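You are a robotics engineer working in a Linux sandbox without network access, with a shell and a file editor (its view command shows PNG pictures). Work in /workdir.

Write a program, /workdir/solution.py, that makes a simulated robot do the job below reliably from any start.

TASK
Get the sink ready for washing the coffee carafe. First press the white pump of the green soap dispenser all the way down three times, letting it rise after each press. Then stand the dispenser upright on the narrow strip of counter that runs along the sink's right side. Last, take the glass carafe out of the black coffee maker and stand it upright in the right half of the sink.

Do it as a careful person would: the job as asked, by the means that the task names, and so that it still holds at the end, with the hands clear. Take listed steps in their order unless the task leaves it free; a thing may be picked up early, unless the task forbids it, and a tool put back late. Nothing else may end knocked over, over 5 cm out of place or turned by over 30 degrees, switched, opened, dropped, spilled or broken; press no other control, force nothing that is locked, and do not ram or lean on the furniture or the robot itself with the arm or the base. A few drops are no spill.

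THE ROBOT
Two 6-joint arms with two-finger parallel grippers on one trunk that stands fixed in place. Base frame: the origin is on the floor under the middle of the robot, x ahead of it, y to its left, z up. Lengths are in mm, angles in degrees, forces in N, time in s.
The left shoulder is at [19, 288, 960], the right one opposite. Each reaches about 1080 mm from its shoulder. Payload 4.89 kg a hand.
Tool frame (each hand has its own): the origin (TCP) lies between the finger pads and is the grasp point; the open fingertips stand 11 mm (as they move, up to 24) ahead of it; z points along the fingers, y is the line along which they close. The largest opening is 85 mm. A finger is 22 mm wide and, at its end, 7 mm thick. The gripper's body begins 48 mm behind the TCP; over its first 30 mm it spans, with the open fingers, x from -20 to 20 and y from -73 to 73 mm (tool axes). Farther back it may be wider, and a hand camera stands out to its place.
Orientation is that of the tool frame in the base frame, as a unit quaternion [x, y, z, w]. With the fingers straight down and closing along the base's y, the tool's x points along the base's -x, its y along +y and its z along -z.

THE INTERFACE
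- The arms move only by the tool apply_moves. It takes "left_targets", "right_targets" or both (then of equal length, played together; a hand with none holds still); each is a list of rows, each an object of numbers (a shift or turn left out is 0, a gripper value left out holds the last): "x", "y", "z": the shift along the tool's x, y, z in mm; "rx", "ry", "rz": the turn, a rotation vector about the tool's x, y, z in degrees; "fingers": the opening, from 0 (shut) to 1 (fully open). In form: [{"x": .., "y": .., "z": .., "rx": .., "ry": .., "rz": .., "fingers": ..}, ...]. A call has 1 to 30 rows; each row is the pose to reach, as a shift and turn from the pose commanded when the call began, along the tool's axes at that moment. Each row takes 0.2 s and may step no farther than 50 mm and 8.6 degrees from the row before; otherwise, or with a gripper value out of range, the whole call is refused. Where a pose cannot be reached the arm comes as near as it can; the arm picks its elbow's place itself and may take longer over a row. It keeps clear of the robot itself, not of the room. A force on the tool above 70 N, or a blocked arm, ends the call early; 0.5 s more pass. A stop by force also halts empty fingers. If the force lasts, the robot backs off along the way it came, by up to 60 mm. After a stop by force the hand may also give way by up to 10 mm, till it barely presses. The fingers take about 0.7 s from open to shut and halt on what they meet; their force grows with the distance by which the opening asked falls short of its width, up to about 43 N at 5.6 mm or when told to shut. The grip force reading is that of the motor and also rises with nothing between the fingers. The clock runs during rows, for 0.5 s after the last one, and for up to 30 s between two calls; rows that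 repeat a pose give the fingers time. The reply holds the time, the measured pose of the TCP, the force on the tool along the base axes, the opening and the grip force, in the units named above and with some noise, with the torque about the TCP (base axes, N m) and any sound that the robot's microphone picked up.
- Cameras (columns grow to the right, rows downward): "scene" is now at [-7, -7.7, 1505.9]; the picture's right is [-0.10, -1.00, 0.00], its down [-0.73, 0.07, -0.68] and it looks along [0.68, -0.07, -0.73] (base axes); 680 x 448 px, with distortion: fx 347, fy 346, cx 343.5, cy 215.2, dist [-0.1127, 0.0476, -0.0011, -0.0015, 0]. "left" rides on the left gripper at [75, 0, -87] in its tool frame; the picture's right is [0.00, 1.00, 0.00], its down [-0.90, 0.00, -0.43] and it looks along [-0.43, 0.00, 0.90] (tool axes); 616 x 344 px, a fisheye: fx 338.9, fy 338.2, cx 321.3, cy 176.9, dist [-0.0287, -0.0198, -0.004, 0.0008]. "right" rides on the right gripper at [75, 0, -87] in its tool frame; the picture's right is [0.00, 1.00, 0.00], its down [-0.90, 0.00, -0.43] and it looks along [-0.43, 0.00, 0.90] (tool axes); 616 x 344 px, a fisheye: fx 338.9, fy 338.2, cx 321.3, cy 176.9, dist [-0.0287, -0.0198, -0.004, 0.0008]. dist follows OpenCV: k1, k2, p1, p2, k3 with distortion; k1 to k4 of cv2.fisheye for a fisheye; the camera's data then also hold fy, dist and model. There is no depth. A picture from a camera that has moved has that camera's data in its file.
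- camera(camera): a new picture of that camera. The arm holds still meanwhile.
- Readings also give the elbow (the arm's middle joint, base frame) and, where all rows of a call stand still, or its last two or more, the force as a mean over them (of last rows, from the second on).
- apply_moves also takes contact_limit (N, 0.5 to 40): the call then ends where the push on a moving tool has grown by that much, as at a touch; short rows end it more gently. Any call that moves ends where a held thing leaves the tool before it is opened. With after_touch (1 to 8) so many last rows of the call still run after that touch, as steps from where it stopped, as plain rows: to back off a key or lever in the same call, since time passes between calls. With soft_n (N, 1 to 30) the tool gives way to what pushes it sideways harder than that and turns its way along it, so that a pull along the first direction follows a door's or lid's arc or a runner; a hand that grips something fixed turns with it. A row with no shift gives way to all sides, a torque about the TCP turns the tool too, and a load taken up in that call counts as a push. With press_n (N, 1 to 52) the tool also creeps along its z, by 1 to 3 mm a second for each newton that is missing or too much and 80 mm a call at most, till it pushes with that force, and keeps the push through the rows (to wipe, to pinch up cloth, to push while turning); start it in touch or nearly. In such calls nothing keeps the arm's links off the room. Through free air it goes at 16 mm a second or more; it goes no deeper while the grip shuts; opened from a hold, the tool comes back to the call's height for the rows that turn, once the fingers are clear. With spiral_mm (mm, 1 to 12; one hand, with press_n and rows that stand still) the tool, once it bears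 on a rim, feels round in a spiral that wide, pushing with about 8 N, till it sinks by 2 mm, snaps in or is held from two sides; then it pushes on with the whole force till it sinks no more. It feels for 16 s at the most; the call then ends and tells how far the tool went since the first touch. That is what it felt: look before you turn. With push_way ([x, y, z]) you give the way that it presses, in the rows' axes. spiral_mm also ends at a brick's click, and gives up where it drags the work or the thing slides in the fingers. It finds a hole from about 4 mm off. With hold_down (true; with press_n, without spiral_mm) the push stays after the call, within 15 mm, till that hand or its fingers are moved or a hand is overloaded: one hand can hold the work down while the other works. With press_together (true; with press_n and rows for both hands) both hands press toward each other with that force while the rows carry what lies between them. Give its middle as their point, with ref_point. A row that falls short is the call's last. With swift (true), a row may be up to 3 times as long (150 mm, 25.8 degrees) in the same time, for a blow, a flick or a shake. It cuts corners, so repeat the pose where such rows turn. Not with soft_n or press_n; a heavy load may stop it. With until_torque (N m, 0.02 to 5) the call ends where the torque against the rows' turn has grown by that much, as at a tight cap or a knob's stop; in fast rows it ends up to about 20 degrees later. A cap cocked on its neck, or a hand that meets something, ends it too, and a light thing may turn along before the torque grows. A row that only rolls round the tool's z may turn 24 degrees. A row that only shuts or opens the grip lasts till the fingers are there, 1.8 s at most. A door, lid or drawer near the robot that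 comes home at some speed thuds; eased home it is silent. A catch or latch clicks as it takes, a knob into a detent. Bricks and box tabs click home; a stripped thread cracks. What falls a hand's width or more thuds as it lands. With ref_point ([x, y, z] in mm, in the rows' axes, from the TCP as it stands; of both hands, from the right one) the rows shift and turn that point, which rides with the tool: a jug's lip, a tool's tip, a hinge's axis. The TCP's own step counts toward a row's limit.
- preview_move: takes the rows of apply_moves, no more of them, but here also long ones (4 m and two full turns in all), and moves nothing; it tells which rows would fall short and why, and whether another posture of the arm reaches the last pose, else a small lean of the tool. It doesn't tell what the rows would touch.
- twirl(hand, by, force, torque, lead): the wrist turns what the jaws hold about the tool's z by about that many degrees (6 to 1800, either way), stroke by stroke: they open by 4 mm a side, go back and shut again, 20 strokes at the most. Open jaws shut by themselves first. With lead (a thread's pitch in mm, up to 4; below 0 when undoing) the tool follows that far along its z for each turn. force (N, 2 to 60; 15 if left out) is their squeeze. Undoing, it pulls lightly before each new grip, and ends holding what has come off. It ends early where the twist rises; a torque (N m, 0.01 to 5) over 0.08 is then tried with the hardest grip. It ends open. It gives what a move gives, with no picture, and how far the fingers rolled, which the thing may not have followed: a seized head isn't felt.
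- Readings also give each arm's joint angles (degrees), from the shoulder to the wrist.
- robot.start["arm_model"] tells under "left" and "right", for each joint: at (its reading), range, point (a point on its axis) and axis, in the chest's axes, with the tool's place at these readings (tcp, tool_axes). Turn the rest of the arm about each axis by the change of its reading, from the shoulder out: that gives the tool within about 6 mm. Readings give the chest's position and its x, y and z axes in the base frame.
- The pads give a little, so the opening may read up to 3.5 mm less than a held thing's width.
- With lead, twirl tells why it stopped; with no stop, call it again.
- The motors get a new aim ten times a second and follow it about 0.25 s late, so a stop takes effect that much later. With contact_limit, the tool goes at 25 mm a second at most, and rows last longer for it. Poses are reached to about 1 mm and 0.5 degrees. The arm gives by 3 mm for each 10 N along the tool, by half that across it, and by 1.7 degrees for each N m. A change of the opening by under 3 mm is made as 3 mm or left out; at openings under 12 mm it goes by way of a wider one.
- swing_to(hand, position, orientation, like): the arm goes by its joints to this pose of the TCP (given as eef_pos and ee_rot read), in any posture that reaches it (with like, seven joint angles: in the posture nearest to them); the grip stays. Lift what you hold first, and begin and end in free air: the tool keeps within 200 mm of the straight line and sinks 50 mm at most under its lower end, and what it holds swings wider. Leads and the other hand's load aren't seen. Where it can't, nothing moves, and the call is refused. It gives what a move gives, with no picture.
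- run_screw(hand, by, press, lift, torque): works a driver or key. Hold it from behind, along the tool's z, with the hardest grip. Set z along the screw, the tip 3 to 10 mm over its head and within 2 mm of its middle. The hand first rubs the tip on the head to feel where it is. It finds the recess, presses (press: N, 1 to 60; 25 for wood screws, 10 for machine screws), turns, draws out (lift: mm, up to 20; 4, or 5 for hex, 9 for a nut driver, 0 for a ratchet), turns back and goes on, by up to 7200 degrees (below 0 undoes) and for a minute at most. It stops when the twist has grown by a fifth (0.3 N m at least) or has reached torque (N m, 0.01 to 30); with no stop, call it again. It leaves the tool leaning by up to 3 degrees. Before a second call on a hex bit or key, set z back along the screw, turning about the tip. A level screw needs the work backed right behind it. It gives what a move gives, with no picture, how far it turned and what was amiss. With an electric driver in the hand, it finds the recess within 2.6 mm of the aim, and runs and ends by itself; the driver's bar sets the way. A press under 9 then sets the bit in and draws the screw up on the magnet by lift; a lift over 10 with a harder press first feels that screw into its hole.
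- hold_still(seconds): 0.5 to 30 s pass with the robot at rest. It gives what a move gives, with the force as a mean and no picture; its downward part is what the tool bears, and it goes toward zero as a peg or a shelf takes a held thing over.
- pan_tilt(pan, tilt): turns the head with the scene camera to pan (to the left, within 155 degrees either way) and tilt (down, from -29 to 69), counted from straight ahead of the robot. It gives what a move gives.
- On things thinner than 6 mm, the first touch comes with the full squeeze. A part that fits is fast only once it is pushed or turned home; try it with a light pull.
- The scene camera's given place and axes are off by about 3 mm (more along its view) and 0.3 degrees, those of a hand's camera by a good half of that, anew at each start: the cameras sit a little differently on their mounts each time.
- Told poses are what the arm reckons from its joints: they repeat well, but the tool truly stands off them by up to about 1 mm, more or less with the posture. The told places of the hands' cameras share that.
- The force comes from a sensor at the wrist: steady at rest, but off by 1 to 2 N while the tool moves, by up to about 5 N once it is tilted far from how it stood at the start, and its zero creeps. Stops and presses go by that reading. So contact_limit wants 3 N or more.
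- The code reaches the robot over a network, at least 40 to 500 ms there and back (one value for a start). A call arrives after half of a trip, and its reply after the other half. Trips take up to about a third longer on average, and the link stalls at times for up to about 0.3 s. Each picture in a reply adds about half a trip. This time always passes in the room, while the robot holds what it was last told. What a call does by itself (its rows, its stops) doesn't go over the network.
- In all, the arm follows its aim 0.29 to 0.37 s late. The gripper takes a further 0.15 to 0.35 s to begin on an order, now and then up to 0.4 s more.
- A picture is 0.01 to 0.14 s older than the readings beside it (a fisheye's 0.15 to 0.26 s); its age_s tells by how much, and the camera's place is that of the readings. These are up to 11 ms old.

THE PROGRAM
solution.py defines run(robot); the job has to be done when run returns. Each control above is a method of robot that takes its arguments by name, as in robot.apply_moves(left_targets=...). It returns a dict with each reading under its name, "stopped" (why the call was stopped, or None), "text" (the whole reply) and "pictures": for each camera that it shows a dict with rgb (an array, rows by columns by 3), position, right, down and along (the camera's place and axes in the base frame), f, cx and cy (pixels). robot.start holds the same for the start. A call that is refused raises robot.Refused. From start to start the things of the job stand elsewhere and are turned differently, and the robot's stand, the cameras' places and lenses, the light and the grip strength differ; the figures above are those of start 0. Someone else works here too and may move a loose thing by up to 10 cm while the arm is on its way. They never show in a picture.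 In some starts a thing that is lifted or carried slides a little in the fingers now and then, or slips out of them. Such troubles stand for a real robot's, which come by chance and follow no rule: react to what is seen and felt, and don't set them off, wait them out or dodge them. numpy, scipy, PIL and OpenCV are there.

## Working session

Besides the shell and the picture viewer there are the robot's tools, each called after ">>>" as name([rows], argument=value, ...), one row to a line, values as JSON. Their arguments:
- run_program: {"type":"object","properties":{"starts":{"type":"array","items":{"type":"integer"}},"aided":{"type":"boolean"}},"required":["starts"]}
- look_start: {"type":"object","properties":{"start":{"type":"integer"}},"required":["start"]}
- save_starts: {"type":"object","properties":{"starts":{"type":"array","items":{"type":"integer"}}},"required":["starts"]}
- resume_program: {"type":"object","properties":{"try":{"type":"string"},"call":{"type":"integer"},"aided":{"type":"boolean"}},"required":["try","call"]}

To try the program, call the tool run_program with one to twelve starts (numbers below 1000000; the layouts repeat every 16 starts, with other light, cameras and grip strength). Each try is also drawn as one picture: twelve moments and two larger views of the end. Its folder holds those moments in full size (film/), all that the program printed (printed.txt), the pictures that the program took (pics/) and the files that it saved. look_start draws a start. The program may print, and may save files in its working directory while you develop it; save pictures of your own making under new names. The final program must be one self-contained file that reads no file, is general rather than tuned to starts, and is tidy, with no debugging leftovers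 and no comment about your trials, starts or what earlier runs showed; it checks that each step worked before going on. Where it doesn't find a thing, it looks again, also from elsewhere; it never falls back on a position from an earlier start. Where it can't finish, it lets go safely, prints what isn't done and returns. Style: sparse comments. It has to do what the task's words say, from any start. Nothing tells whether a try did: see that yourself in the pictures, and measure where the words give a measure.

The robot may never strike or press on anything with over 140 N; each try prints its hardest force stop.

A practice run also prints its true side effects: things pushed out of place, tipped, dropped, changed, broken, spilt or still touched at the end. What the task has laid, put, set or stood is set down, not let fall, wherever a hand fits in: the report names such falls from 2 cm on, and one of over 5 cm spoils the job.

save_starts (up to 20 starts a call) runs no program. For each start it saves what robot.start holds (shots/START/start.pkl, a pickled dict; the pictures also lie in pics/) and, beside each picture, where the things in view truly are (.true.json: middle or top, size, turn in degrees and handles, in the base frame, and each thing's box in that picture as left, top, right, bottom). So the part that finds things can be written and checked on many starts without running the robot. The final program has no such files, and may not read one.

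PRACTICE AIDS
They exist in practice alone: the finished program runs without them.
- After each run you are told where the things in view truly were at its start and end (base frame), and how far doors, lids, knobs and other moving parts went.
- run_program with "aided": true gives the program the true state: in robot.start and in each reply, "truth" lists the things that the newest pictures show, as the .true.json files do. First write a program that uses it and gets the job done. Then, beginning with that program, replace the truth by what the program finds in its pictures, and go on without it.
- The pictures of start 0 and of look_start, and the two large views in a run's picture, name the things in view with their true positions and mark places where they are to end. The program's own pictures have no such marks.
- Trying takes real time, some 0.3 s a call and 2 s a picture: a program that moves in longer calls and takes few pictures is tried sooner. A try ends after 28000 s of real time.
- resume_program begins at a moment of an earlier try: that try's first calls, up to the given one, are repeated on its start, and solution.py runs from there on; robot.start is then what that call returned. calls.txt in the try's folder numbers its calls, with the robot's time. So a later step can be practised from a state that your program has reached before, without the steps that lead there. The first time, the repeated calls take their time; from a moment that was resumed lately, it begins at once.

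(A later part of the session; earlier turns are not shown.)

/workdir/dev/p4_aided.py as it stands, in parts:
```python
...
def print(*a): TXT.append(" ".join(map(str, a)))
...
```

>>> run_program(starts=[600,601,602,603,604,605,606,607])

```text
start 600: the program ran to its end; ended at 217 s after 87 calls; force stops 0; side effects: none; picture: runs/044_start600/film.png
truly, at the start (base frame, mm): soap dispenser pump middle [683.0, 675.0, 918.0], slid to -0.0 (shut 0.0, open 13.0); soap dispenser middle [684.0, 665.0, 828.0], turned -86.0 degrees; sink counter top [530.0, 465.0, 910.0], turned -90.0 degrees; coffee carafe middle [727.0, 185.0, 997.0], turned -177.0 degrees; kitchen sink top [590.0, 689.0, 760.0], turned -90.0 degrees; lid middle [825.0, 472.0, 1153.0], turned -75.0 degrees; paper towel roll middle [775.0, 355.0, 1057.0], turned -90.0 degrees; lid middle [830.0, 585.0, 1096.0], turned -80.0 degrees; soap refill bottle middle [825.0, 472.0, 1034.0], turned -75.0 degrees; dish soap bottle middle [830.0, 585.0, 1007.0], turned -80.0 degrees; coffee maker lid middle [765.0, 156.0, 1161.0], turned to -0.0 degrees (shut 0.0, open 58.0); coffee maker switch middle [711.0, 256.0, 927.0], turned to -0.0 degrees (shut 0.0, open 14.0); drip coffee maker plug middle [882.0, 432.0, 1255.0], turned -90.0 degrees; drip coffee maker cord middle [846.0, 332.0, 1055.0]; outlet test button middle [896.0, 462.0, 1267.0], slid to -0.0 (shut 0.0, open 3.0)
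truly, at the end (base frame, mm): soap dispenser pump middle [627.0, 470.0, 1068.0], slid to -0.0 (shut 0.0, open 13.0); soap dispenser middle [628.0, 460.0, 978.0], turned -88.0 degrees; sink counter top [530.0, 465.0, 910.0], turned -90.0 degrees; coffee carafe middle [595.0, 703.0, 815.0], turned 130.0 degrees; kitchen sink top [590.0, 689.0, 760.0], turned -90.0 degrees; lid middle [825.0, 472.0, 1153.0], turned -75.0 degrees; lid middle [830.0, 585.0, 1096.0], turned -80.0 degrees; paper towel roll middle [775.0, 355.0, 1057.0], turned -90.0 degrees; soap refill bottle middle [825.0, 472.0, 1034.0], turned -75.0 degrees; drip coffee maker plug middle [882.0, 432.0, 1255.0], turned -90.0 degrees; dish soap bottle middle [830.0, 585.0, 1007.0], turned -80.0 degrees; outlet test button middle [896.0, 462.0, 1267.0], slid to -0.0 (shut 0.0, open 3.0); drip coffee maker cord middle [846.0, 332.0, 1055.0]; sink stopper middle [832.0, 700.0, 932.0], turned -90.0 degrees; coffee maker switch middle [711.0, 256.0, 927.0], turned to -0.0 degrees (shut 0.0, open 14.0); coffee maker lid middle [765.0, 156.0, 1161.0], turned to -0.0 degrees (shut 0.0, open 58.0)
truly, parts that move: soap dispenser pump slides from 0 (shut) to 13 (open) mm: -0 at the start, -0 to 13 on the way, -0 at the end; coffee maker lid turns from 0 (shut) to 58 (open) degrees: -0 at the start, -0 to -0 on the way, -0 at the end; coffee maker switch turns from 0 (shut) to 14 (open) degrees: -0 at the start, -0 to -0 on the way, -0 at the end; outlet test button slides from 0 (shut) to 3 (open) mm: -0 at the start, -0 to -0 on the way, -0 at the end; faucet lever turns from 0 (shut) to 28 (open) degrees: -0 at the start, -0 to -0 on the way, -0 at the end
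Done.

start 601: the program ran to its end; ended at 215 s after 84 calls; force stops 0; side effects: none; picture: runs/044_start601/film.png
truly, at the start (base frame, mm): soap dispenser pump middle [582.0, 659.0, 918.0], slid to -0.0 (shut 0.0, open 13.0); soap dispenser middle [587.0, 651.0, 828.0], turned -56.0 degrees; sink counter top [580.0, 465.0, 910.0], turned -90.0 degrees; coffee carafe middle [777.0, 185.0, 997.0], turned -177.0 degrees; coffee maker lid middle [815.0, 156.0, 1161.0], turned to -0.0 degrees (shut 0.0, open 58.0); drip coffee maker middle [813.0, 157.0, 1032.0], turned -152.0 degrees; coffee maker switch middle [761.0, 256.0, 927.0], turned to -0.0 degrees (shut 0.0, open 14.0)
truly, at the end (base frame, mm): soap dispenser pump middle [677.0, 467.0, 1068.0], slid to -0.0 (shut 0.0, open 13.0); soap dispenser middle [680.0, 458.0, 978.0], turned -70.0 degrees; sink counter top [580.0, 465.0, 910.0], turned -90.0 degrees; coffee carafe middle [648.0, 700.0, 815.0], turned 130.0 degrees; kitchen sink top [640.0, 689.0, 760.0], turned -90.0 degrees; lid middle [875.0, 472.0, 1153.0], turned -75.0 degrees; lid middle [880.0, 585.0, 1096.0], turned -80.0 degrees; paper towel roll middle [825.0, 355.0, 1057.0], turned -90.0 degrees; soap refill bottle middle [875.0, 472.0, 1034.0], turned -75.0 degrees; drip coffee maker plug middle [932.0, 432.0, 1255.0], turned -90.0 degrees; dish soap bottle middle [880.0, 585.0, 1007.0], turned -80.0 degrees; drip coffee maker cord middle [896.0, 332.0, 1055.0]; sink stopper middle [882.0, 700.0, 932.0], turned -90.0 degrees; coffee maker switch middle [761.0, 256.0, 927.0], turned to -0.0 degrees (shut 0.0, open 14.0); coffee maker lid middle [815.0, 156.0, 1161.0], turned to -0.0 degrees (shut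 0.0, open 58.0); faucet lever middle [882.0, 887.0, 1125.0], turned to -0.0 degrees (shut 0.0, open 28.0)
truly, parts that move: soap dispenser pump slides from 0 (shut) to 13 (open) mm: -0 at the start, -0 to 13 on the way, -0 at the end; coffee maker lid turns from 0 (shut) to 58 (open) degrees: -0 at the start, -0 to -0 on the way, -0 at the end; coffee maker switch turns from 0 (shut) to 14 (open) degrees: -0 at the start, -0 to -0 on the way, -0 at the end; faucet lever turns from 0 (shut) to 28 (open) degrees: -0 at the start, -0 to -0 on the way, -0 at the end
Done.

start 602: the program ran to its end; ended at 215 s after 82 calls; force stops 0; side effects: none; picture: runs/044_start602/film.png
truly, at the start (base frame, mm): soap dispenser pump middle [562.0, 679.0, 918.0], slid to -0.0 (shut 0.0, open 13.0); soap dispenser middle [572.0, 681.0, 828.0], turned 11.0 degrees; sink counter top [580.0, 465.0, 910.0], turned -90.0 degrees; coffee carafe middle [777.0, 185.0, 997.0], turned -177.0 degrees
truly, at the end (base frame, mm): soap dispenser pump middle [667.0, 461.0, 1068.0], slid to -0.0 (shut 0.0, open 13.0); soap dispenser middle [677.0, 461.0, 978.0], turned 0.0 degrees; sink counter top [580.0, 465.0, 910.0], turned -90.0 degrees; coffee carafe middle [645.0, 702.0, 815.0], turned 130.0 degrees; kitchen sink top [640.0, 689.0, 760.0], turned -90.0 degrees; lid middle [875.0, 472.0, 1153.0], turned -75.0 degrees; lid middle [880.0, 585.0, 1096.0], turned -80.0 degrees; paper towel roll middle [825.0, 355.0, 1057.0], turned -90.0 degrees; soap refill bottle middle [875.0, 472.0, 1034.0], turned -75.0 degrees; drip coffee maker plug middle [932.0, 432.0, 1255.0], turned -90.0 degrees; dish soap bottle middle [880.0, 585.0, 1007.0], turned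 -80.0 degrees; drip coffee maker cord middle [896.0, 332.0, 1055.0]; sink stopper middle [882.0, 700.0, 932.0], turned -90.0 degrees; coffee maker switch middle [761.0, 256.0, 927.0], turned to -0.0 degrees (shut 0.0, open 14.0); coffee maker lid middle [815.0, 156.0, 1161.0], turned to -0.0 degrees (shut 0.0, open 58.0); faucet lever middle [882.0, 887.0, 1125.0], turned to -0.0 degrees (shut 0.0, open 28.0)
truly, parts that move: soap dispenser pump slides from 0 (shut) to 13 (open) mm: -0 at the start, -0 to 13 on the way, -0 at the end; faucet lever turns from 0 (shut) to 28 (open) degrees: -0 at the start, -0 to -0 on the way, -0 at the end; coffee maker lid turns from 0 (shut) to 58 (open) degrees: -0 at the start, -0 to -0 on the way, -0 at the end; coffee maker switch turns from 0 (shut) to 14 (open) degrees: -0 at the start, -0 to -0 on the way, -0 at the end
Done.

start 603: the program ran to its end; ended at 209 s after 89 calls; force stops 0; side effects: none; picture: runs/044_start603/film.png
truly, at the start (base frame, mm): soap dispenser pump middle [972.0, -27.0, 918.0], slid to -0.0 (shut 0.0, open 13.0); soap dispenser middle [964.0, -22.0, 828.0], turned 145.0 degrees; sink counter top [774.0, -117.0, 910.0], turned -135.0 degrees; coffee carafe middle [716.0, -454.0, 997.0], turned 138.0 degrees; kitchen sink top [975.0, -1.0, 760.0], turned -135.0 degrees; coffee maker lid middle [722.0, -501.0, 1161.0], turned to -0.0 degrees (shut 0.0, open 58.0); drip coffee maker middle [722.0, -499.0, 1032.0], turned 163.0 degrees; coffee maker switch middle [754.0, -392.0, 927.0], turned to -0.0 degrees (shut 0.0, open 14.0); paper towel roll middle [870.0, -368.0, 1057.0], turned -135.0 degrees
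truly, at the end (base frame, mm): soap dispenser pump middle [850.0, -197.0, 1068.0], slid to -0.0 (shut 0.0, open 13.0); soap dispenser middle [843.0, -190.0, 978.0], turned 134.0 degrees; sink counter top [774.0, -117.0, 910.0], turned -135.0 degrees; coffee carafe middle [996.0, -40.0, 815.0], turned 114.0 degrees; kitchen sink top [975.0, -1.0, 760.0], turned -135.0 degrees; paper towel roll middle [870.0, -368.0, 1057.0], turned -135.0 degrees; lid middle [988.0, -320.0, 1153.0], turned -120.0 degrees; lid middle [1071.0, -244.0, 1096.0], turned -125.0 degrees; soap refill bottle middle [988.0, -320.0, 1034.0], turned -120.0 degrees; dish soap bottle middle [1071.0, -244.0, 1007.0], turned -125.0 degrees; coffee maker switch middle [754.0, -392.0, 927.0], turned to -0.0 degrees (shut 0.0, open 14.0); drip coffee maker cord middle [904.0, -433.0, 1055.0]; drip coffee maker plug middle [1000.0, -389.0, 1255.0], turned -135.0 degrees; coffee maker lid middle [722.0, -501.0, 1161.0], turned to -0.0 degrees (shut 0.0, open 58.0)
truly, parts that move: soap dispenser pump slides from 0 (shut) to 13 (open) mm: -0 at the start, -0 to 13 on the way, -0 at the end; coffee maker lid turns from 0 (shut) to 58 (open) degrees: -0 at the start, -0 to -0 on the way, -0 at the end; coffee maker switch turns from 0 (shut) to 14 (open) degrees: -0 at the start, -0 to -0 on the way, -0 at the end; mug cabinet right door turns from 0 (shut) to 105 (open) degrees: 0 at the start, 0 to 0 on the way, 0 at the end; faucet lever turns from 0 (shut) to 28 (open) degrees: -0 at the start, -0 to -0 on the way, -0 at the end
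Done.

start 604: the program ran to its end; ended at 235 s after 89 calls; force stops 0; side effects: none; picture: runs/044_start604/film.png
truly, at the start (base frame, mm): soap dispenser pump middle [891.0, 62.0, 918.0], slid to -0.0 (shut 0.0, open 13.0); soap dispenser middle [895.0, 71.0, 828.0], turned 66.0 degrees; sink counter top [774.0, -117.0, 910.0], turned -135.0 degrees; coffee carafe middle [716.0, -454.0, 997.0], turned 138.0 degrees; kitchen sink top [975.0, -1.0, 760.0], turned -135.0 degrees; coffee maker lid middle [722.0, -501.0, 1161.0], turned to -0.0 degrees (shut 0.0, open 58.0); coffee maker switch middle [754.0, -392.0, 927.0], turned to -0.0 degrees (shut 0.0, open 14.0); drip coffee maker middle [722.0, -499.0, 1032.0], turned 163.0 degrees; paper towel roll middle [870.0, -368.0, 1057.0], turned -135.0 degrees
truly, at the end (base frame, mm): soap dispenser pump middle [815.0, -172.0, 1068.0], slid to -0.0 (shut 0.0, open 13.0); soap dispenser middle [814.0, -162.0, 978.0], turned 96.0 degrees; sink counter top [774.0, -117.0, 910.0], turned -135.0 degrees; coffee carafe middle [995.0, -41.0, 815.0], turned 115.0 degrees; kitchen sink top [975.0, -1.0, 760.0], turned -135.0 degrees; lid middle [988.0, -320.0, 1153.0], turned -120.0 degrees; paper towel roll middle [870.0, -368.0, 1057.0], turned -135.0 degrees; lid middle [1071.0, -244.0, 1096.0], turned -125.0 degrees; soap refill bottle middle [988.0, -320.0, 1034.0], turned -120.0 degrees; dish soap bottle middle [1071.0, -244.0, 1007.0], turned -125.0 degrees; coffee maker switch middle [754.0, -392.0, 927.0], turned to -0.0 degrees (shut 0.0, open 14.0)
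truly, parts that move: soap dispenser pump slides from 0 (shut) to 13 (open) mm: -0 at the start, -0 to 13 on the way, -0 at the end; coffee maker lid turns from 0 (shut) to 58 (open) degrees: -0 at the start, -0 to -0 on the way, -0 at the end; coffee maker switch turns from 0 (shut) to 14 (open) degrees: -0 at the start, -0 to -0 on the way, -0 at the end; mug cabinet right door turns from 0 (shut) to 105 (open) degrees: 0 at the start, 0 to 0 on the way, 0 at the end; faucet lever turns from 0 (shut) to 28 (open) degrees: -0 at the start, -0 to -0 on the way, -0 at the end
Done.

start 605: the program ran to its end; ended at 226 s after 90 calls; force stops 0; side effects: none; picture: runs/044_start605/film.png
truly, at the start (base frame, mm): soap dispenser pump middle [967.0, 5.0, 918.0], slid to -0.0 (shut 0.0, open 13.0); soap dispenser middle [957.0, 4.0, 828.0], turned -176.0 degrees; sink counter top [704.0, -46.0, 910.0], turned -135.0 degrees; coffee carafe middle [645.0, -383.0, 997.0], turned 138.0 degrees; kitchen sink top [904.0, 70.0, 760.0], turned -135.0 degrees; coffee maker lid middle [651.0, -430.0, 1161.0], turned to -0.0 degrees (shut 0.0, open 58.0); drip coffee maker middle [651.0, -429.0, 1032.0], turned 163.0 degrees; coffee maker switch middle [684.0, -321.0, 927.0], turned to -0.0 degrees (shut 0.0, open 14.0); paper towel roll middle [799.0, -297.0, 1057.0], turned -135.0 degrees
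truly, at the end (base frame, mm): soap dispenser pump middle [781.0, -122.0, 1068.0], slid to -0.0 (shut 0.0, open 13.0); soap dispenser middle [772.0, -120.0, 978.0], turned 165.0 degrees; sink counter top [704.0, -46.0, 910.0], turned -135.0 degrees; coffee carafe middle [928.0, 59.0, 815.0], turned 95.0 degrees; kitchen sink top [904.0, 70.0, 760.0], turned -135.0 degrees; lid middle [917.0, -249.0, 1153.0], turned -120.0 degrees; paper towel roll middle [799.0, -297.0, 1057.0], turned -135.0 degrees; lid middle [1001.0, -173.0, 1096.0], turned -125.0 degrees; coffee maker lid middle [651.0, -430.0, 1161.0], turned to -0.0 degrees (shut 0.0, open 58.0); soap refill bottle middle [917.0, -249.0, 1034.0], turned -120.0 degrees; dish soap bottle middle [1001.0, -173.0, 1007.0], turned -125.0 degrees; drip coffee maker plug middle [929.0, -318.0, 1255.0], turned -135.0 degrees; drip coffee maker cord middle [833.0, -363.0, 1055.0]; drip coffee maker middle [651.0, -429.0, 1032.0], turned 163.0 degrees; coffee maker switch middle [684.0, -321.0, 927.0], turned to -0.0 degrees (shut 0.0, open 14.0); outlet test button middle [960.0, -307.0, 1267.0], slid to -0.0 (shut 0.0, open 3.0)
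truly, parts that move: soap dispenser pump slides from 0 (shut) to 13 (open) mm: -0 at the start, -0 to 13 on the way, -0 at the end; coffee maker lid turns from 0 (shut) to 58 (open) degrees: -0 at the start, -0 to -0 on the way, -0 at the end; coffee maker switch turns from 0 (shut) to 14 (open) degrees: -0 at the start, -0 to -0 on the way, -0 at the end; faucet lever turns from 0 (shut) to 28 (open) degrees: -0 at the start, -0 to -0 on the way, -0 at the end; outlet test button slides from 0 (shut) to 3 (open) mm: -0 at the start, -0 to -0 on the way, -0 at the end
Done.

start 606: the program ran to its end; ended at 243 s after 99 calls; force stops 0; side effects: none; picture: runs/044_start606/film.png
truly, at the start (base frame, mm): soap dispenser pump middle [1013.0, 144.0, 918.0], slid to -0.0 (shut 0.0, open 13.0); soap dispenser middle [1022.0, 139.0, 828.0], turned -29.0 degrees; sink counter top [774.0, -46.0, 910.0], turned -135.0 degrees; coffee carafe middle [716.0, -383.0, 997.0], turned 138.0 degrees; kitchen sink top [975.0, 70.0, 760.0], turned -135.0 degrees; coffee maker lid middle [722.0, -430.0, 1161.0], turned to -0.0 degrees (shut 0.0, open 58.0); coffee maker switch middle [754.0, -321.0, 927.0], turned to -0.0 degrees (shut 0.0, open 14.0); drip coffee maker middle [722.0, -429.0, 1032.0], turned 163.0 degrees
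truly, at the end (base frame, mm): soap dispenser pump middle [835.0, -114.0, 1068.0], slid to -0.0 (shut 0.0, open 13.0); soap dispenser middle [844.0, -120.0, 978.0], turned -31.0 degrees; sink counter top [774.0, -46.0, 910.0], turned -135.0 degrees; coffee carafe middle [1010.0, 44.0, 815.0], turned 116.0 degrees; kitchen sink top [975.0, 70.0, 760.0], turned -135.0 degrees; lid middle [988.0, -249.0, 1153.0], turned -120.0 degrees; lid middle [1071.0, -173.0, 1096.0], turned -125.0 degrees; paper towel roll middle [870.0, -297.0, 1057.0], turned -135.0 degrees; soap refill bottle middle [988.0, -249.0, 1034.0], turned -120.0 degrees; coffee maker lid middle [722.0, -430.0, 1161.0], turned to -0.0 degrees (shut 0.0, open 58.0); dish soap bottle middle [1071.0, -173.0, 1007.0], turned -125.0 degrees; drip coffee maker plug middle [1000.0, -318.0, 1255.0], turned -135.0 degrees; drip coffee maker middle [722.0, -429.0, 1032.0], turned 163.0 degrees; drip coffee maker cord middle [904.0, -363.0, 1055.0]; small skillet middle [633.0, -682.0, 1229.0], turned -135.0 degrees; coffee maker switch middle [754.0, -321.0, 927.0], turned to -0.0 degrees (shut 0.0, open 14.0)
truly, parts that move: soap dispenser pump slides from 0 (shut) to 13 (open) mm: -0 at the start, -0 to 13 on the way, -0 at the end; coffee maker lid turns from 0 (shut) to 58 (open) degrees: -0 at the start, -0 to -0 on the way, -0 at the end; coffee maker switch turns from 0 (shut) to 14 (open) degrees: -0 at the start, -0 to -0 on the way, -0 at the end; faucet lever turns from 0 (shut) to 28 (open) degrees: -0 at the start, -0 to -0 on the way, -0 at the end
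Done.

start 607: the program ran to its end; ended at 211 s after 92 calls; force stops 0; side effects: none; picture: runs/044_start607/film.png
truly, at the start (base frame, mm): soap dispenser pump middle [932.0, 83.0, 918.0], slid to -0.0 (shut 0.0, open 13.0); soap dispenser middle [931.0, 93.0, 828.0], turned 97.0 degrees; sink counter top [739.0, -152.0, 910.0], turned -135.0 degrees; coffee carafe middle [681.0, -489.0, 997.0], turned 138.0 degrees; coffee maker lid middle [687.0, -536.0, 1161.0], turned to -0.0 degrees (shut 0.0, open 58.0); drip coffee maker middle [686.0, -535.0, 1032.0], turned 163.0 degrees; paper towel roll middle [834.0, -403.0, 1057.0], turned -135.0 degrees; coffee maker switch middle [719.0, -427.0, 927.0], turned to -0.0 degrees (shut 0.0, open 14.0)
truly, at the end (base frame, mm): soap dispenser pump middle [784.0, -204.0, 1068.0], slid to -0.0 (shut 0.0, open 13.0); soap dispenser middle [780.0, -195.0, 978.0], turned 116.0 degrees; sink counter top [739.0, -152.0, 910.0], turned -135.0 degrees; coffee carafe middle [938.0, -44.0, 815.0], turned 95.0 degrees; kitchen sink top [940.0, -36.0, 760.0], turned -135.0 degrees; paper towel roll middle [834.0, -403.0, 1057.0], turned -135.0 degrees; lid middle [953.0, -355.0, 1153.0], turned -120.0 degrees; lid middle [1036.0, -279.0, 1096.0], turned -125.0 degrees; soap refill bottle middle [953.0, -355.0, 1034.0], turned -120.0 degrees; coffee maker switch middle [719.0, -427.0, 927.0], turned to -0.0 degrees (shut 0.0, open 14.0); dish soap bottle middle [1036.0, -279.0, 1007.0], turned -125.0 degrees; small skillet middle [597.0, -788.0, 1229.0], turned -135.0 degrees
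truly, parts that move: soap dispenser pump slides from 0 (shut) to 13 (open) mm: -0 at the start, -0 to 13 on the way, -0 at the end; coffee maker lid turns from 0 (shut) to 58 (open) degrees: -0 at the start, -0 to -0 on the way, -0 at the end; coffee maker switch turns from 0 (shut) to 14 (open) degrees: -0 at the start, -0 to -0 on the way, -0 at the end; mug cabinet right door turns from 0 (shut) to 105 (open) degrees: 0 at the start, 0 to 0 on the way, 0 at the end; faucet lever turns from 0 (shut) to 28 (open) degrees: -0 at the start, -0 to -0 on the way, -0 at the end; outlet test button slides from 0 (shut) to 3 (open) mm: -0 at the start, -0 to -0 on the way, -0 at the end
Done.
```

```bash
cd /workdir/dev; cat tipcheck.py
```

```text
import sys, glob, json, os
import numpy as np
from PIL import Image
exec(open('/workdir/solution.py').read())
def load(p):
    d=json.load(open(p[:-4]+'.json')); d['rgb']=np.array(Image.open(p).convert('RGB')); return d
def tool_of(d):
    C=np.eye(4); r,dn,al=(np.array(d[k]) for k in('right','down','along'))
    C[:3,0],C[:3,1],C[:3,2],C[:3,3]=-dn,r,al,d['position']
    u,_,vt=np.linalg.svd(C[:3,:3]); C[:3,:3]=u@vt
    return C@inverse(HAND_CAMERA)
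H,lean=handle_grips()
for run in sys.argv[1:]:
    out=[]
    for p in sorted(glob.glob(run+'/pics/*_left.png'))[-6:]:
        d=load(p); tool=tool_of(d)
        if place(tool)[2]>900: continue
        ups=(tool@inverse(H))[:,2,2]; k=ups.argmax()
        if ups[k]<0.998: continue
        v=View(d); v.hide_fingers(tool,13)
        planned=tool@inverse(H[k])
        T,q=find_held_carafe(v,planned,place(H[k]))
        out.append('%s q %.2f tip %.0f'%(os.path.basename(p)[:3],q,-turn_of(inverse(planned)@T)[1]))
    print(os.path.basename(run),' | '.join(out))
```

>>> run_program(starts=[608,609,610,611,612,613,614,615])

```text
start 608: the program ran to its end; ended at 242 s after 93 calls; force stops 0; side effects: none; picture: runs/045_start608/film.png
truly, at the start (base frame, mm): soap dispenser pump middle [939.0, 86.0, 918.0], slid to -0.0 (shut 0.0, open 13.0); soap dispenser middle [941.0, 96.0, 828.0], turned 78.0 degrees; sink counter top [704.0, -46.0, 910.0], turned -135.0 degrees; coffee carafe middle [645.0, -383.0, 997.0], turned 138.0 degrees; kitchen sink top [904.0, 70.0, 760.0], turned -135.0 degrees; coffee maker lid middle [651.0, -430.0, 1161.0], turned to -0.0 degrees (shut 0.0, open 58.0)
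truly, at the end (base frame, mm): soap dispenser pump middle [766.0, -127.0, 1068.0], slid to -0.0 (shut 0.0, open 13.0); soap dispenser middle [770.0, -118.0, 978.0], turned 66.0 degrees; sink counter top [704.0, -46.0, 910.0], turned -135.0 degrees; coffee carafe middle [930.0, 64.0, 815.0], turned 95.0 degrees; kitchen sink top [904.0, 70.0, 760.0], turned -135.0 degrees; lid middle [917.0, -249.0, 1153.0], turned -120.0 degrees; paper towel roll middle [799.0, -297.0, 1057.0], turned -135.0 degrees; lid middle [1001.0, -173.0, 1096.0], turned -125.0 degrees; coffee maker lid middle [651.0, -430.0, 1161.0], turned to -0.0 degrees (shut 0.0, open 58.0); soap refill bottle middle [917.0, -249.0, 1034.0], turned -120.0 degrees; dish soap bottle middle [1001.0, -173.0, 1007.0], turned -125.0 degrees; drip coffee maker plug middle [929.0, -318.0, 1255.0], turned -135.0 degrees; drip coffee maker cord middle [833.0, -363.0, 1055.0]; drip coffee maker middle [651.0, -429.0, 1032.0], turned 163.0 degrees; coffee maker switch middle [684.0, -321.0, 927.0], turned to -0.0 degrees (shut 0.0, open 14.0); small skillet middle [562.0, -682.0, 1229.0], turned -135.0 degrees
truly, parts that move: soap dispenser pump slides from 0 (shut) to 13 (open) mm: -0 at the start, -0 to 13 on the way, -0 at the end; coffee maker lid turns from 0 (shut) to 58 (open) degrees: -0 at the start, -0 to -0 on the way, -0 at the end; faucet lever turns from 0 (shut) to 28 (open) degrees: -0 at the start, -0 to -0 on the way, -0 at the end; coffee maker switch turns from 0 (shut) to 14 (open) degrees: -0 at the start, -0 to -0 on the way, -0 at the end
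Done.

start 609: the program ran to its end; ended at 240 s after 100 calls; force stops 0; side effects: none; picture: runs/045_start609/film.png
truly, at the start (base frame, mm): soap dispenser pump middle [949.0, 85.0, 918.0], slid to -0.0 (shut 0.0, open 13.0); soap dispenser middle [940.0, 81.0, 828.0], turned -152.0 degrees; sink counter top [739.0, -81.0, 910.0], turned -135.0 degrees; coffee carafe middle [681.0, -419.0, 997.0], turned 138.0 degrees; kitchen sink top [940.0, 35.0, 760.0], turned -135.0 degrees; coffee maker lid middle [687.0, -466.0, 1161.0], turned to -0.0 degrees (shut 0.0, open 58.0)
truly, at the end (base frame, mm): soap dispenser pump middle [816.0, -152.0, 1068.0], slid to -0.0 (shut 0.0, open 13.0); soap dispenser middle [807.0, -156.0, 978.0], turned -158.0 degrees; sink counter top [739.0, -81.0, 910.0], turned -135.0 degrees; coffee carafe middle [963.0, 1.0, 815.0], turned 105.0 degrees; kitchen sink top [940.0, 35.0, 760.0], turned -135.0 degrees; paper towel roll middle [834.0, -332.0, 1057.0], turned -135.0 degrees; lid middle [953.0, -285.0, 1153.0], turned -120.0 degrees; coffee maker lid middle [687.0, -466.0, 1161.0], turned to -0.0 degrees (shut 0.0, open 58.0); lid middle [1036.0, -208.0, 1096.0], turned -125.0 degrees; soap refill bottle middle [953.0, -285.0, 1034.0], turned -120.0 degrees; drip coffee maker middle [686.0, -464.0, 1032.0], turned 163.0 degrees; dish soap bottle middle [1036.0, -208.0, 1007.0], turned -125.0 degrees; coffee maker switch middle [719.0, -356.0, 927.0], turned to -0.0 degrees (shut 0.0, open 14.0); drip coffee maker cord middle [869.0, -398.0, 1055.0]; drip coffee maker plug middle [965.0, -354.0, 1255.0], turned -135.0 degrees; small skillet middle [597.0, -717.0, 1229.0], turned -135.0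 degrees
truly, parts that move: soap dispenser pump slides from 0 (shut) to 13 (open) mm: -0 at the start, -0 to 13 on the way, -0 at the end; coffee maker lid turns from 0 (shut) to 58 (open) degrees: -0 at the start, -0 to -0 on the way, -0 at the end; coffee maker switch turns from 0 (shut) to 14 (open) degrees: -0 at the start, -0 to -0 on the way, -0 at the end; faucet lever turns from 0 (shut) to 28 (open) degrees: -0 at the start, -0 to -0 on the way, -0 at the end
The dispenser slipped out of the fingers.
Done.

start 610: the program ran to its end; ended at 219 s after 88 calls; force stops 0; side effects: none; picture: runs/045_start610/film.png
truly, at the start (base frame, mm): soap dispenser pump middle [588.0, 724.0, 918.0], slid to -0.0 (shut 0.0, open 13.0); soap dispenser middle [582.0, 716.0, 828.0], turned -126.0 degrees; sink counter top [530.0, 465.0, 910.0], turned -90.0 degrees; coffee carafe middle [727.0, 185.0, 997.0], turned -177.0 degrees; kitchen sink top [590.0, 689.0, 760.0], turned -90.0 degrees; paper towel roll middle [775.0, 355.0, 1057.0], turned -90.0 degrees; lid middle [825.0, 472.0, 1153.0], turned -75.0 degrees; lid middle [830.0, 585.0, 1096.0], turned -80.0 degrees; coffee maker lid middle [765.0, 156.0, 1161.0], turned to -0.0 degrees (shut 0.0, open 58.0); soap refill bottle middle [825.0, 472.0, 1034.0], turned -75.0 degrees; coffee maker switch middle [711.0, 256.0, 927.0], turned to -0.0 degrees (shut 0.0, open 14.0); dish soap bottle middle [830.0, 585.0, 1007.0], turned -80.0 degrees; drip coffee maker plug middle [882.0, 432.0, 1255.0], turned -90.0 degrees; drip coffee maker cord middle [846.0, 332.0, 1055.0]; drip coffee maker middle [763.0, 157.0, 1032.0], turned -152.0 degrees; outlet test button middle [896.0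, 462.0, 1267.0], slid to -0.0 (shut 0.0, open 3.0)
truly, at the end (base frame, mm): soap dispenser pump middle [635.0, 470.0, 1068.0], slid to -0.0 (shut 0.0, open 13.0); soap dispenser middle [629.0, 462.0, 978.0], turned -127.0 degrees; sink counter top [530.0, 465.0, 910.0], turned -90.0 degrees; coffee carafe middle [596.0, 705.0, 815.0], turned 131.0 degrees; kitchen sink top [590.0, 689.0, 760.0], turned -90.0 degrees; lid middle [825.0, 472.0, 1153.0], turned -75.0 degrees; lid middle [830.0, 585.0, 1096.0], turned -80.0 degrees; paper towel roll middle [775.0, 355.0, 1057.0], turned -90.0 degrees; soap refill bottle middle [825.0, 472.0, 1034.0], turned -75.0 degrees; drip coffee maker plug middle [882.0, 432.0, 1255.0], turned -90.0 degrees; dish soap bottle middle [830.0, 585.0, 1007.0], turned -80.0 degrees; outlet test button middle [896.0, 462.0, 1267.0], slid to -0.0 (shut 0.0, open 3.0); drip coffee maker cord middle [846.0, 332.0, 1055.0]; sink stopper middle [832.0, 700.0, 932.0], turned -90.0 degrees; coffee maker switch middle [711.0, 256.0, 927.0], turned to -0.0 degrees (shut 0.0, open 14.0); coffee maker lid middle [765.0, 156.0, 1161.0], turned to -0.0 degrees (shut 0.0, open 58.0)
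truly, parts that move: soap dispenser pump slides from 0 (shut) to 13 (open) mm: -0 at the start, -0 to 13 on the way, -0 at the end; coffee maker lid turns from 0 (shut) to 58 (open) degrees: -0 at the start, -0 to -0 on the way, -0 at the end; coffee maker switch turns from 0 (shut) to 14 (open) degrees: -0 at the start, -0 to -0 on the way, -0 at the end; outlet test button slides from 0 (shut) to 3 (open) mm: -0 at the start, -0 to -0 on the way, -0 at the end; faucet lever turns from 0 (shut) to 28 (open) degrees: -0 at the start, -0 to -0 on the way, -0 at the end
Done.

start 611: the program ran to its end; ended at 214 s after 84 calls; force stops 0; side effects: none; picture: runs/045_start611/film.png
truly, at the start (base frame, mm): soap dispenser pump middle [693.0, 735.0, 918.0], slid to -0.0 (shut 0.0, open 13.0); soap dispenser middle [683.0, 736.0, 828.0], turned 172.0 degrees; sink counter top [580.0, 465.0, 910.0], turned -90.0 degrees; coffee carafe middle [777.0, 185.0, 997.0], turned -177.0 degrees; kitchen sink top [640.0, 689.0, 760.0], turned -90.0 degrees; lid middle [880.0, 585.0, 1096.0], turned -80.0 degrees; lid middle [875.0, 472.0, 1153.0], turned -75.0 degrees; dish soap bottle middle [880.0, 585.0, 1007.0], turned -80.0 degrees; paper towel roll middle [825.0, 355.0, 1057.0], turned -90.0 degrees; soap refill bottle middle [875.0, 472.0, 1034.0], turned -75.0 degrees
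truly, at the end (base frame, mm): soap dispenser pump middle [689.0, 459.0, 1068.0], slid to -0.0 (shut 0.0, open 13.0); soap dispenser middle [679.0, 462.0, 978.0], turned 160.0 degrees; sink counter top [580.0, 465.0, 910.0], turned -90.0 degrees; coffee carafe middle [631.0, 703.0, 815.0], turned 119.0 degrees; kitchen sink top [640.0, 689.0, 760.0], turned -90.0 degrees; lid middle [875.0, 472.0, 1153.0], turned -75.0 degrees; lid middle [880.0, 585.0, 1096.0], turned -80.0 degrees; paper towel roll middle [825.0, 355.0, 1057.0], turned -90.0 degrees; soap refill bottle middle [875.0, 472.0, 1034.0], turned -75.0 degrees; drip coffee maker plug middle [932.0, 432.0, 1255.0], turned -90.0 degrees; dish soap bottle middle [880.0, 585.0, 1007.0], turned -80.0 degrees; outlet reset button middle [948.0, 462.0, 1243.0], slid to 3.0 (shut 0.0, open 3.0); outlet test button middle [946.0, 462.0, 1267.0], slid to -0.0 (shut 0.0, open 3.0); drip coffee maker cord middle [896.0, 333.0, 1055.0]; sink stopper middle [882.0, 700.0, 932.0], turned -90.0 degrees; coffee maker switch middle [760.0, 256.0, 927.0], turned to -0.0 degrees (shut 0.0, open 14.0)
truly, parts that move: soap dispenser pump slides from 0 (shut) to 13 (open) mm: -0 at the start, -0 to 13 on the way, -0 at the end; faucet lever turns from 0 (shut) to 28 (open) degrees: -0 at the start, -0 to -0 on the way, -0 at the end; coffee maker lid turns from 0 (shut) to 58 (open) degrees: -0 at the start, -0 to -0 on the way, -0 at the end; coffee maker switch turns from 0 (shut) to 14 (open) degrees: -0 at the start, -0 to -0 on the way, -0 at the end; outlet reset button slides from 0 (shut) to 3 (open) mm: 3 at the start, 3 to 3 on the way, 3 at the end; outlet test button slides from 0 (shut) to 3 (open) mm: -0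 at the start, -0 to -0 on the way, -0 at the end
Done.

start 612: the program ran to its end; ended at 206 s after 88 calls; force stops 0; side effects: none; picture: runs/045_start612/film.png
truly, at the start (base frame, mm): soap dispenser pump middle [925.0, 69.0, 918.0], slid to -0.0 (shut 0.0, open 13.0); soap dispenser middle [915.0, 67.0, 828.0], turned -168.0 degrees; sink counter top [739.0, -81.0, 910.0], turned -135.0 degrees; coffee carafe middle [681.0, -419.0, 997.0], turned 138.0 degrees; coffee maker lid middle [687.0, -466.0, 1161.0], turned to -0.0 degrees (shut 0.0, open 58.0); drip coffee maker middle [686.0, -464.0, 1032.0], turned 163.0 degrees; paper towel roll middle [834.0, -332.0, 1057.0], turned -135.0 degrees; coffee maker switch middle [719.0, -356.0, 927.0], turned to -0.0 degrees (shut 0.0, open 14.0); small skillet middle [597.0, -717.0, 1229.0], turned -135.0 degrees
truly, at the end (base frame, mm): soap dispenser pump middle [815.0, -160.0, 1068.0], slid to -0.0 (shut 0.0, open 13.0); soap dispenser middle [807.0, -155.0, 978.0], turned 146.0 degrees; sink counter top [739.0, -81.0, 910.0], turned -135.0 degrees; coffee carafe middle [962.0, 1.0, 815.0], turned 105.0 degrees; kitchen sink top [940.0, 35.0, 760.0], turned -135.0 degrees; paper towel roll middle [834.0, -332.0, 1057.0], turned -135.0 degrees; lid middle [953.0, -285.0, 1153.0], turned -120.0 degrees; coffee maker lid middle [687.0, -466.0, 1161.0], turned to -0.0 degrees (shut 0.0, open 58.0); lid middle [1036.0, -208.0, 1096.0], turned -125.0 degrees; soap refill bottle middle [953.0, -285.0, 1034.0], turned -120.0 degrees; drip coffee maker middle [686.0, -464.0, 1032.0], turned 163.0 degrees; dish soap bottle middle [1036.0, -208.0, 1007.0], turned -125.0 degrees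; coffee maker switch middle [719.0, -356.0, 927.0], turned to -0.0 degrees (shut 0.0, open 14.0); drip coffee maker cord middle [869.0, -398.0, 1055.0]; drip coffee maker plug middle [965.0, -354.0, 1255.0], turned -135.0 degrees; small skillet middle [597.0, -717.0, 1229.0], turned -135.0 degrees
truly, parts that move: soap dispenser pump slides from 0 (shut) to 13 (open) mm: -0 at the start, -0 to 13 on the way, -0 at the end; coffee maker lid turns from 0 (shut) to 58 (open) degrees: -0 at the start, -0 to -0 on the way, -0 at the end; coffee maker switch turns from 0 (shut) to 14 (open) degrees: -0 at the start, -0 to -0 on the way, -0 at the end; faucet lever turns from 0 (shut) to 28 (open) degrees: -0 at the start, -0 to -0 on the way, -0 at the end; outlet test button slides from 0 (shut) to 3 (open) mm: -0 at the start, -0 to -0 on the way, -0 at the end
Done.

start 613: the program ran to its end; ended at 220 s after 86 calls; force stops 0; side effects: none; picture: runs/045_start613/film.png
truly, at the start (base frame, mm): soap dispenser pump middle [555.0, 710.0, 918.0], slid to -0.0 (shut 0.0, open 13.0); soap dispenser middle [563.0, 704.0, 828.0], turned -39.0 degrees; sink counter top [630.0, 415.0, 910.0], turned -90.0 degrees; coffee carafe middle [827.0, 135.0, 997.0], turned -177.0 degrees; kitchen sink top [690.0, 639.0, 760.0], turned -90.0 degrees; coffee maker lid middle [865.0, 106.0, 1161.0], turned to -0.0 degrees (shut 0.0, open 58.0); front right burner knob middle [-50.0, 894.0, 827.0], turned to -0.0 degrees (shut 0.0, open 160.0); drip coffee maker middle [863.0, 107.0, 1032.0], turned -152.0 degrees; griddle pan middle [-79.0, 1146.0, 953.0], turned 0.0 degrees
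truly, at the end (base frame, mm): soap dispenser pump middle [724.0, 415.0, 1068.0], slid to -0.0 (shut 0.0, open 13.0); soap dispenser middle [729.0, 407.0, 978.0], turned -60.0 degrees; sink counter top [630.0, 415.0, 910.0], turned -90.0 degrees; coffee carafe middle [697.0, 649.0, 815.0], turned 131.0 degrees; kitchen sink top [690.0, 639.0, 760.0], turned -90.0 degrees; lid middle [925.0, 422.0, 1153.0], turned -75.0 degrees; lid middle [930.0, 535.0, 1096.0], turned -80.0 degrees; paper towel roll middle [875.0, 305.0, 1057.0], turned -90.0 degrees; drip coffee maker plug middle [982.0, 382.0, 1255.0], turned -90.0 degrees; outlet reset button middle [998.0, 412.0, 1243.0], slid to 3.0 (shut 0.0, open 3.0); soap refill bottle middle [925.0, 422.0, 1034.0], turned -75.0 degrees; outlet test button middle [996.0, 412.0, 1267.0], slid to -0.0 (shut 0.0, open 3.0); dish soap bottle middle [930.0, 535.0, 1007.0], turned -80.0 degrees; drip coffee maker cord middle [946.0, 283.0, 1055.0]; coffee maker lid middle [865.0, 106.0, 1161.0], turned to -0.0 degrees (shut 0.0, open 58.0); coffee maker switch middle [810.0, 206.0, 927.0], turned to -0.0 degrees (shut 0.0, open 14.0)
truly, parts that move: soap dispenser pump slides from 0 (shut) to 13 (open) mm: -0 at the start, -0 to 13 on the way, -0 at the end; coffee maker lid turns from 0 (shut) to 58 (open) degrees: -0 at the start, -0 to -0 on the way, -0 at the end; front right burner knob turns from 0 (shut) to 160 (open) degrees: -0 at the start, -0 to -0 on the way, -0 at the end; faucet lever turns from 0 (shut) to 28 (open) degrees: -0 at the start, -0 to -0 on the way, -0 at the end; coffee maker switch turns from 0 (shut) to 14 (open) degrees: -0 at the start, -0 to -0 on the way, -0 at the end; outlet reset button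 slides from 0 (shut) to 3 (open) mm: 3 at the start, 3 to 3 on the way, 3 at the end; outlet test button slides from 0 (shut) to 3 (open) mm: -0 at the start, -0 to -0 on the way, -0 at the end
Done.

start 614: the program ran to its end; ended at 207 s after 85 calls; force stops 0; side effects: none; picture: runs/045_start614/film.png
truly, at the start (base frame, mm): soap dispenser pump middle [637.0, 628.0, 918.0], slid to -0.0 (shut 0.0, open 13.0); soap dispenser middle [642.0, 620.0, 828.0], turned -58.0 degrees; sink counter top [530.0, 415.0, 910.0], turned -90.0 degrees; coffee carafe middle [727.0, 135.0, 997.0], turned -177.0 degrees; kitchen sink top [590.0, 639.0, 760.0], turned -90.0 degrees; coffee maker lid middle [765.0, 106.0, 1161.0], turned to -0.0 degrees (shut 0.0, open 58.0); coffee maker switch middle [711.0, 206.0, 927.0], turned to -0.0 degrees (shut 0.0, open 14.0); drip coffee maker middle [763.0, 107.0, 1032.0], turned -152.0 degrees
truly, at the end (base frame, mm): soap dispenser pump middle [624.0, 420.0, 1068.0], slid to -0.0 (shut 0.0, open 13.0); soap dispenser middle [627.0, 411.0, 978.0], turned -70.0 degrees; sink counter top [530.0, 415.0, 910.0], turned -90.0 degrees; coffee carafe middle [598.0, 651.0, 815.0], turned 130.0 degrees; kitchen sink top [590.0, 639.0, 760.0], turned -90.0 degrees; lid middle [825.0, 422.0, 1153.0], turned -75.0 degrees; lid middle [830.0, 535.0, 1096.0], turned -80.0 degrees; paper towel roll middle [775.0, 305.0, 1057.0], turned -90.0 degrees; drip coffee maker plug middle [882.0, 382.0, 1255.0], turned -90.0 degrees; outlet reset button middle [898.0, 412.0, 1243.0], slid to 3.0 (shut 0.0, open 3.0); soap refill bottle middle [825.0, 422.0, 1034.0], turned -75.0 degrees; dish soap bottle middle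 [830.0, 535.0, 1007.0], turned -80.0 degrees; drip coffee maker cord middle [846.0, 282.0, 1055.0]; coffee maker lid middle [765.0, 106.0, 1161.0], turned to -0.0 degrees (shut 0.0, open 58.0); coffee maker switch middle [711.0, 206.0, 927.0], turned to -0.0 degrees (shut 0.0, open 14.0); sink stopper middle [832.0, 650.0, 932.0], turned -90.0 degrees
truly, parts that move: soap dispenser pump slides from 0 (shut) to 13 (open) mm: -0 at the start, -0 to 13 on the way, -0 at the end; coffee maker lid turns from 0 (shut) to 58 (open) degrees: -0 at the start, -0 to -0 on the way, -0 at the end; coffee maker switch turns from 0 (shut) to 14 (open) degrees: -0 at the start, -0 to -0 on the way, -0 at the end; faucet lever turns from 0 (shut) to 28 (open) degrees: -0 at the start, -0 to -0 on the way, -0 at the end; outlet reset button slides from 0 (shut) to 3 (open) mm: 3 at the start, 3 to 3 on the way, 3 at the end
Done.

start 615: the program ran to its end; ended at 199 s after 90 calls; force stops 0; side effects: none; picture: runs/045_start615/film.png
truly, at the start (base frame, mm): soap dispenser pump middle [765.0, 744.0, 918.0], slid to -0.0 (shut 0.0, open 13.0); soap dispenser middle [757.0, 750.0, 828.0], turned 145.0 degrees; sink counter top [580.0, 465.0, 910.0], turned -90.0 degrees; coffee carafe middle [777.0, 185.0, 997.0], turned -177.0 degrees; kitchen sink top [640.0, 689.0, 760.0], turned -90.0 degrees; coffee maker lid middle [815.0, 156.0, 1161.0], turned to -0.0 degrees (shut 0.0, open 58.0)
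truly, at the end (base frame, mm): soap dispenser pump middle [687.0, 453.0, 1068.0], slid to -0.0 (shut 0.0, open 13.0); soap dispenser middle [679.0, 460.0, 978.0], turned 140.0 degrees; sink counter top [580.0, 465.0, 910.0], turned -90.0 degrees; coffee carafe middle [647.0, 700.0, 815.0], turned 130.0 degrees; kitchen sink top [640.0, 689.0, 760.0], turned -90.0 degrees; lid middle [875.0, 472.0, 1153.0], turned -75.0 degrees; lid middle [880.0, 585.0, 1096.0], turned -80.0 degrees; paper towel roll middle [825.0, 355.0, 1057.0], turned -90.0 degrees; soap refill bottle middle [875.0, 472.0, 1034.0], turned -75.0 degrees; drip coffee maker plug middle [932.0, 432.0, 1255.0], turned -90.0 degrees; dish soap bottle middle [880.0, 585.0, 1007.0], turned -80.0 degrees; drip coffee maker cord middle [896.0, 332.0, 1055.0]; sink stopper middle [882.0, 700.0, 932.0], turned -90.0 degrees; coffee maker switch middle [761.0, 256.0, 927.0], turned to -0.0 degrees (shut 0.0, open 14.0); coffee maker lid middle [815.0, 156.0, 1161.0], turned to -0.0 degrees (shut 0.0, open 58.0)
truly, parts that move: soap dispenser pump slides from 0 (shut) to 13 (open) mm: -0 at the start, -0 to 13 on the way, -0 at the end; coffee maker lid turns from 0 (shut) to 58 (open) degrees: -0 at the start, -0 to -0 on the way, -0 at the end; faucet lever turns from 0 (shut) to 28 (open) degrees: -0 at the start, -0 to -0 on the way, -0 at the end; coffee maker switch turns from 0 (shut) to 14 (open) degrees: -0 at the start, -0 to -0 on the way, -0 at the end
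Done.
```

```bash
cd /workdir/dev; python tipcheck.py ../runs/044_* ../runs/045_*; python - <<'E'
import glob,re
for d in sorted(glob.glob('/workdir/runs/04[45]_*')):
    L=[l.split() for l in open(d+'/calls.txt') if l[0].isdigit()]
    t=[float(l[1]) for l in L]; n=[l[3] for l in L]
    waits=[i for i in range(1,len(L)-1) if n[i]=='hold_still' and t[i]-t[i-1]>1.9 and n[i+1]=='camera']
    print(d.split('/')[-1],'rise checks at calls',[L[i][0] for i in waits],'calls',len(L))
E
sed -n 38,62p ../runs/045_start609/calls.txt | tr '\n' ';'; ls ../runs/045_start609/pics | grep png | tr '\n' ' '
```

```text
044_start600 099 q 0.73 tip 1
044_start601 099 q 0.75 tip 7
044_start602 099 q 0.78 tip 1
044_start603 101 q 0.90 tip 2
044_start604 104 q 0.85 tip -0
044_start605 108 q 0.82 tip 2
044_start606 109 q 0.83 tip 33 | 114 q 0.88 tip 13 | 117 q 0.92 tip 1
044_start607 106 q 0.83 tip -2
045_start608 107 q 0.82 tip 16 | 111 q 0.84 tip 4
045_start609 119 q 0.83 tip 3
045_start610 096 q 0.68 tip 16 | 100 q 0.83 tip 4
045_start611 099 q 0.73 tip -0
045_start612 103 q 0.87 tip 4
045_start613 102 q 0.75 tip -0
045_start614 098 q 0.71 tip -0
045_start615 103 q 0.87 tip 0
044_start600 rise checks at calls ['15', '25', '35'] calls 87
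044_start601 rise checks at calls ['16', '26', '36'] calls 84
044_start602 rise checks at calls ['15', '25', '35'] calls 82
044_start603 rise checks at calls ['18', '29', '40'] calls 89
044_start604 rise checks at calls ['17', '28', '39'] calls 89
044_start605 rise checks at calls ['17', '28', '40'] calls 90
044_start606 rise checks at calls ['17', '28', '40'] calls 99
044_start607 rise checks at calls ['17', '28', '39'] calls 92
045_start608 rise checks at calls ['16', '28', '40'] calls 93
045_start609 rise checks at calls ['16', '27', '38'] calls 100
045_start610 rise checks at calls ['16', '26', '36'] calls 88
045_start611 rise checks at calls ['15', '25', '35'] calls 84
045_start612 rise checks at calls ['16', '27', '38'] calls 88
045_start613 rise checks at calls ['15', '25', '35'] calls 86
045_start614 rise checks at calls ['16', '26', '36'] calls 85
045_start615 rise checks at calls ['17', '28', '39'] calls 90
38 78.9 s hold_still;39 79.1 s camera;40 81.5 s apply_moves;41 86.5 s apply_moves;42 86.8 s camera;43 91.3 s apply_moves;44 91.6 s camera;45 93.9 s apply_moves;46 97.6 s apply_moves;47 97.8 s camera;48 99.8 s apply_moves;49 101.3 s apply_moves;50 104.0 s apply_moves;51 108.2 s apply_moves;52 111.8 s apply_moves;53 112.0 s camera;54 117.9 s apply_moves;55 118.2 s camera;56 122.8 s apply_moves;57 123.0 s camera;58 125.3 s apply_moves;59 129.0 s apply_moves;60 129.3 s camera;61 134.8 s apply_moves;62 136.0 s hold_still;000_left.png 000_right.png 000_scene.png 003_scene.png 006_left.png 008_left.png 011_left.png 023_left.png 025_left.png 037_left.png 039_left.png 052_left.png 056_left.png 058_left.png 063_left.png 071_left.png 074_left.png 076_left.png 080_left.png 098_left.png 100_left.png 103_left.png 105_left.png 119_left.png 127_left.png 130_left.png 
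```

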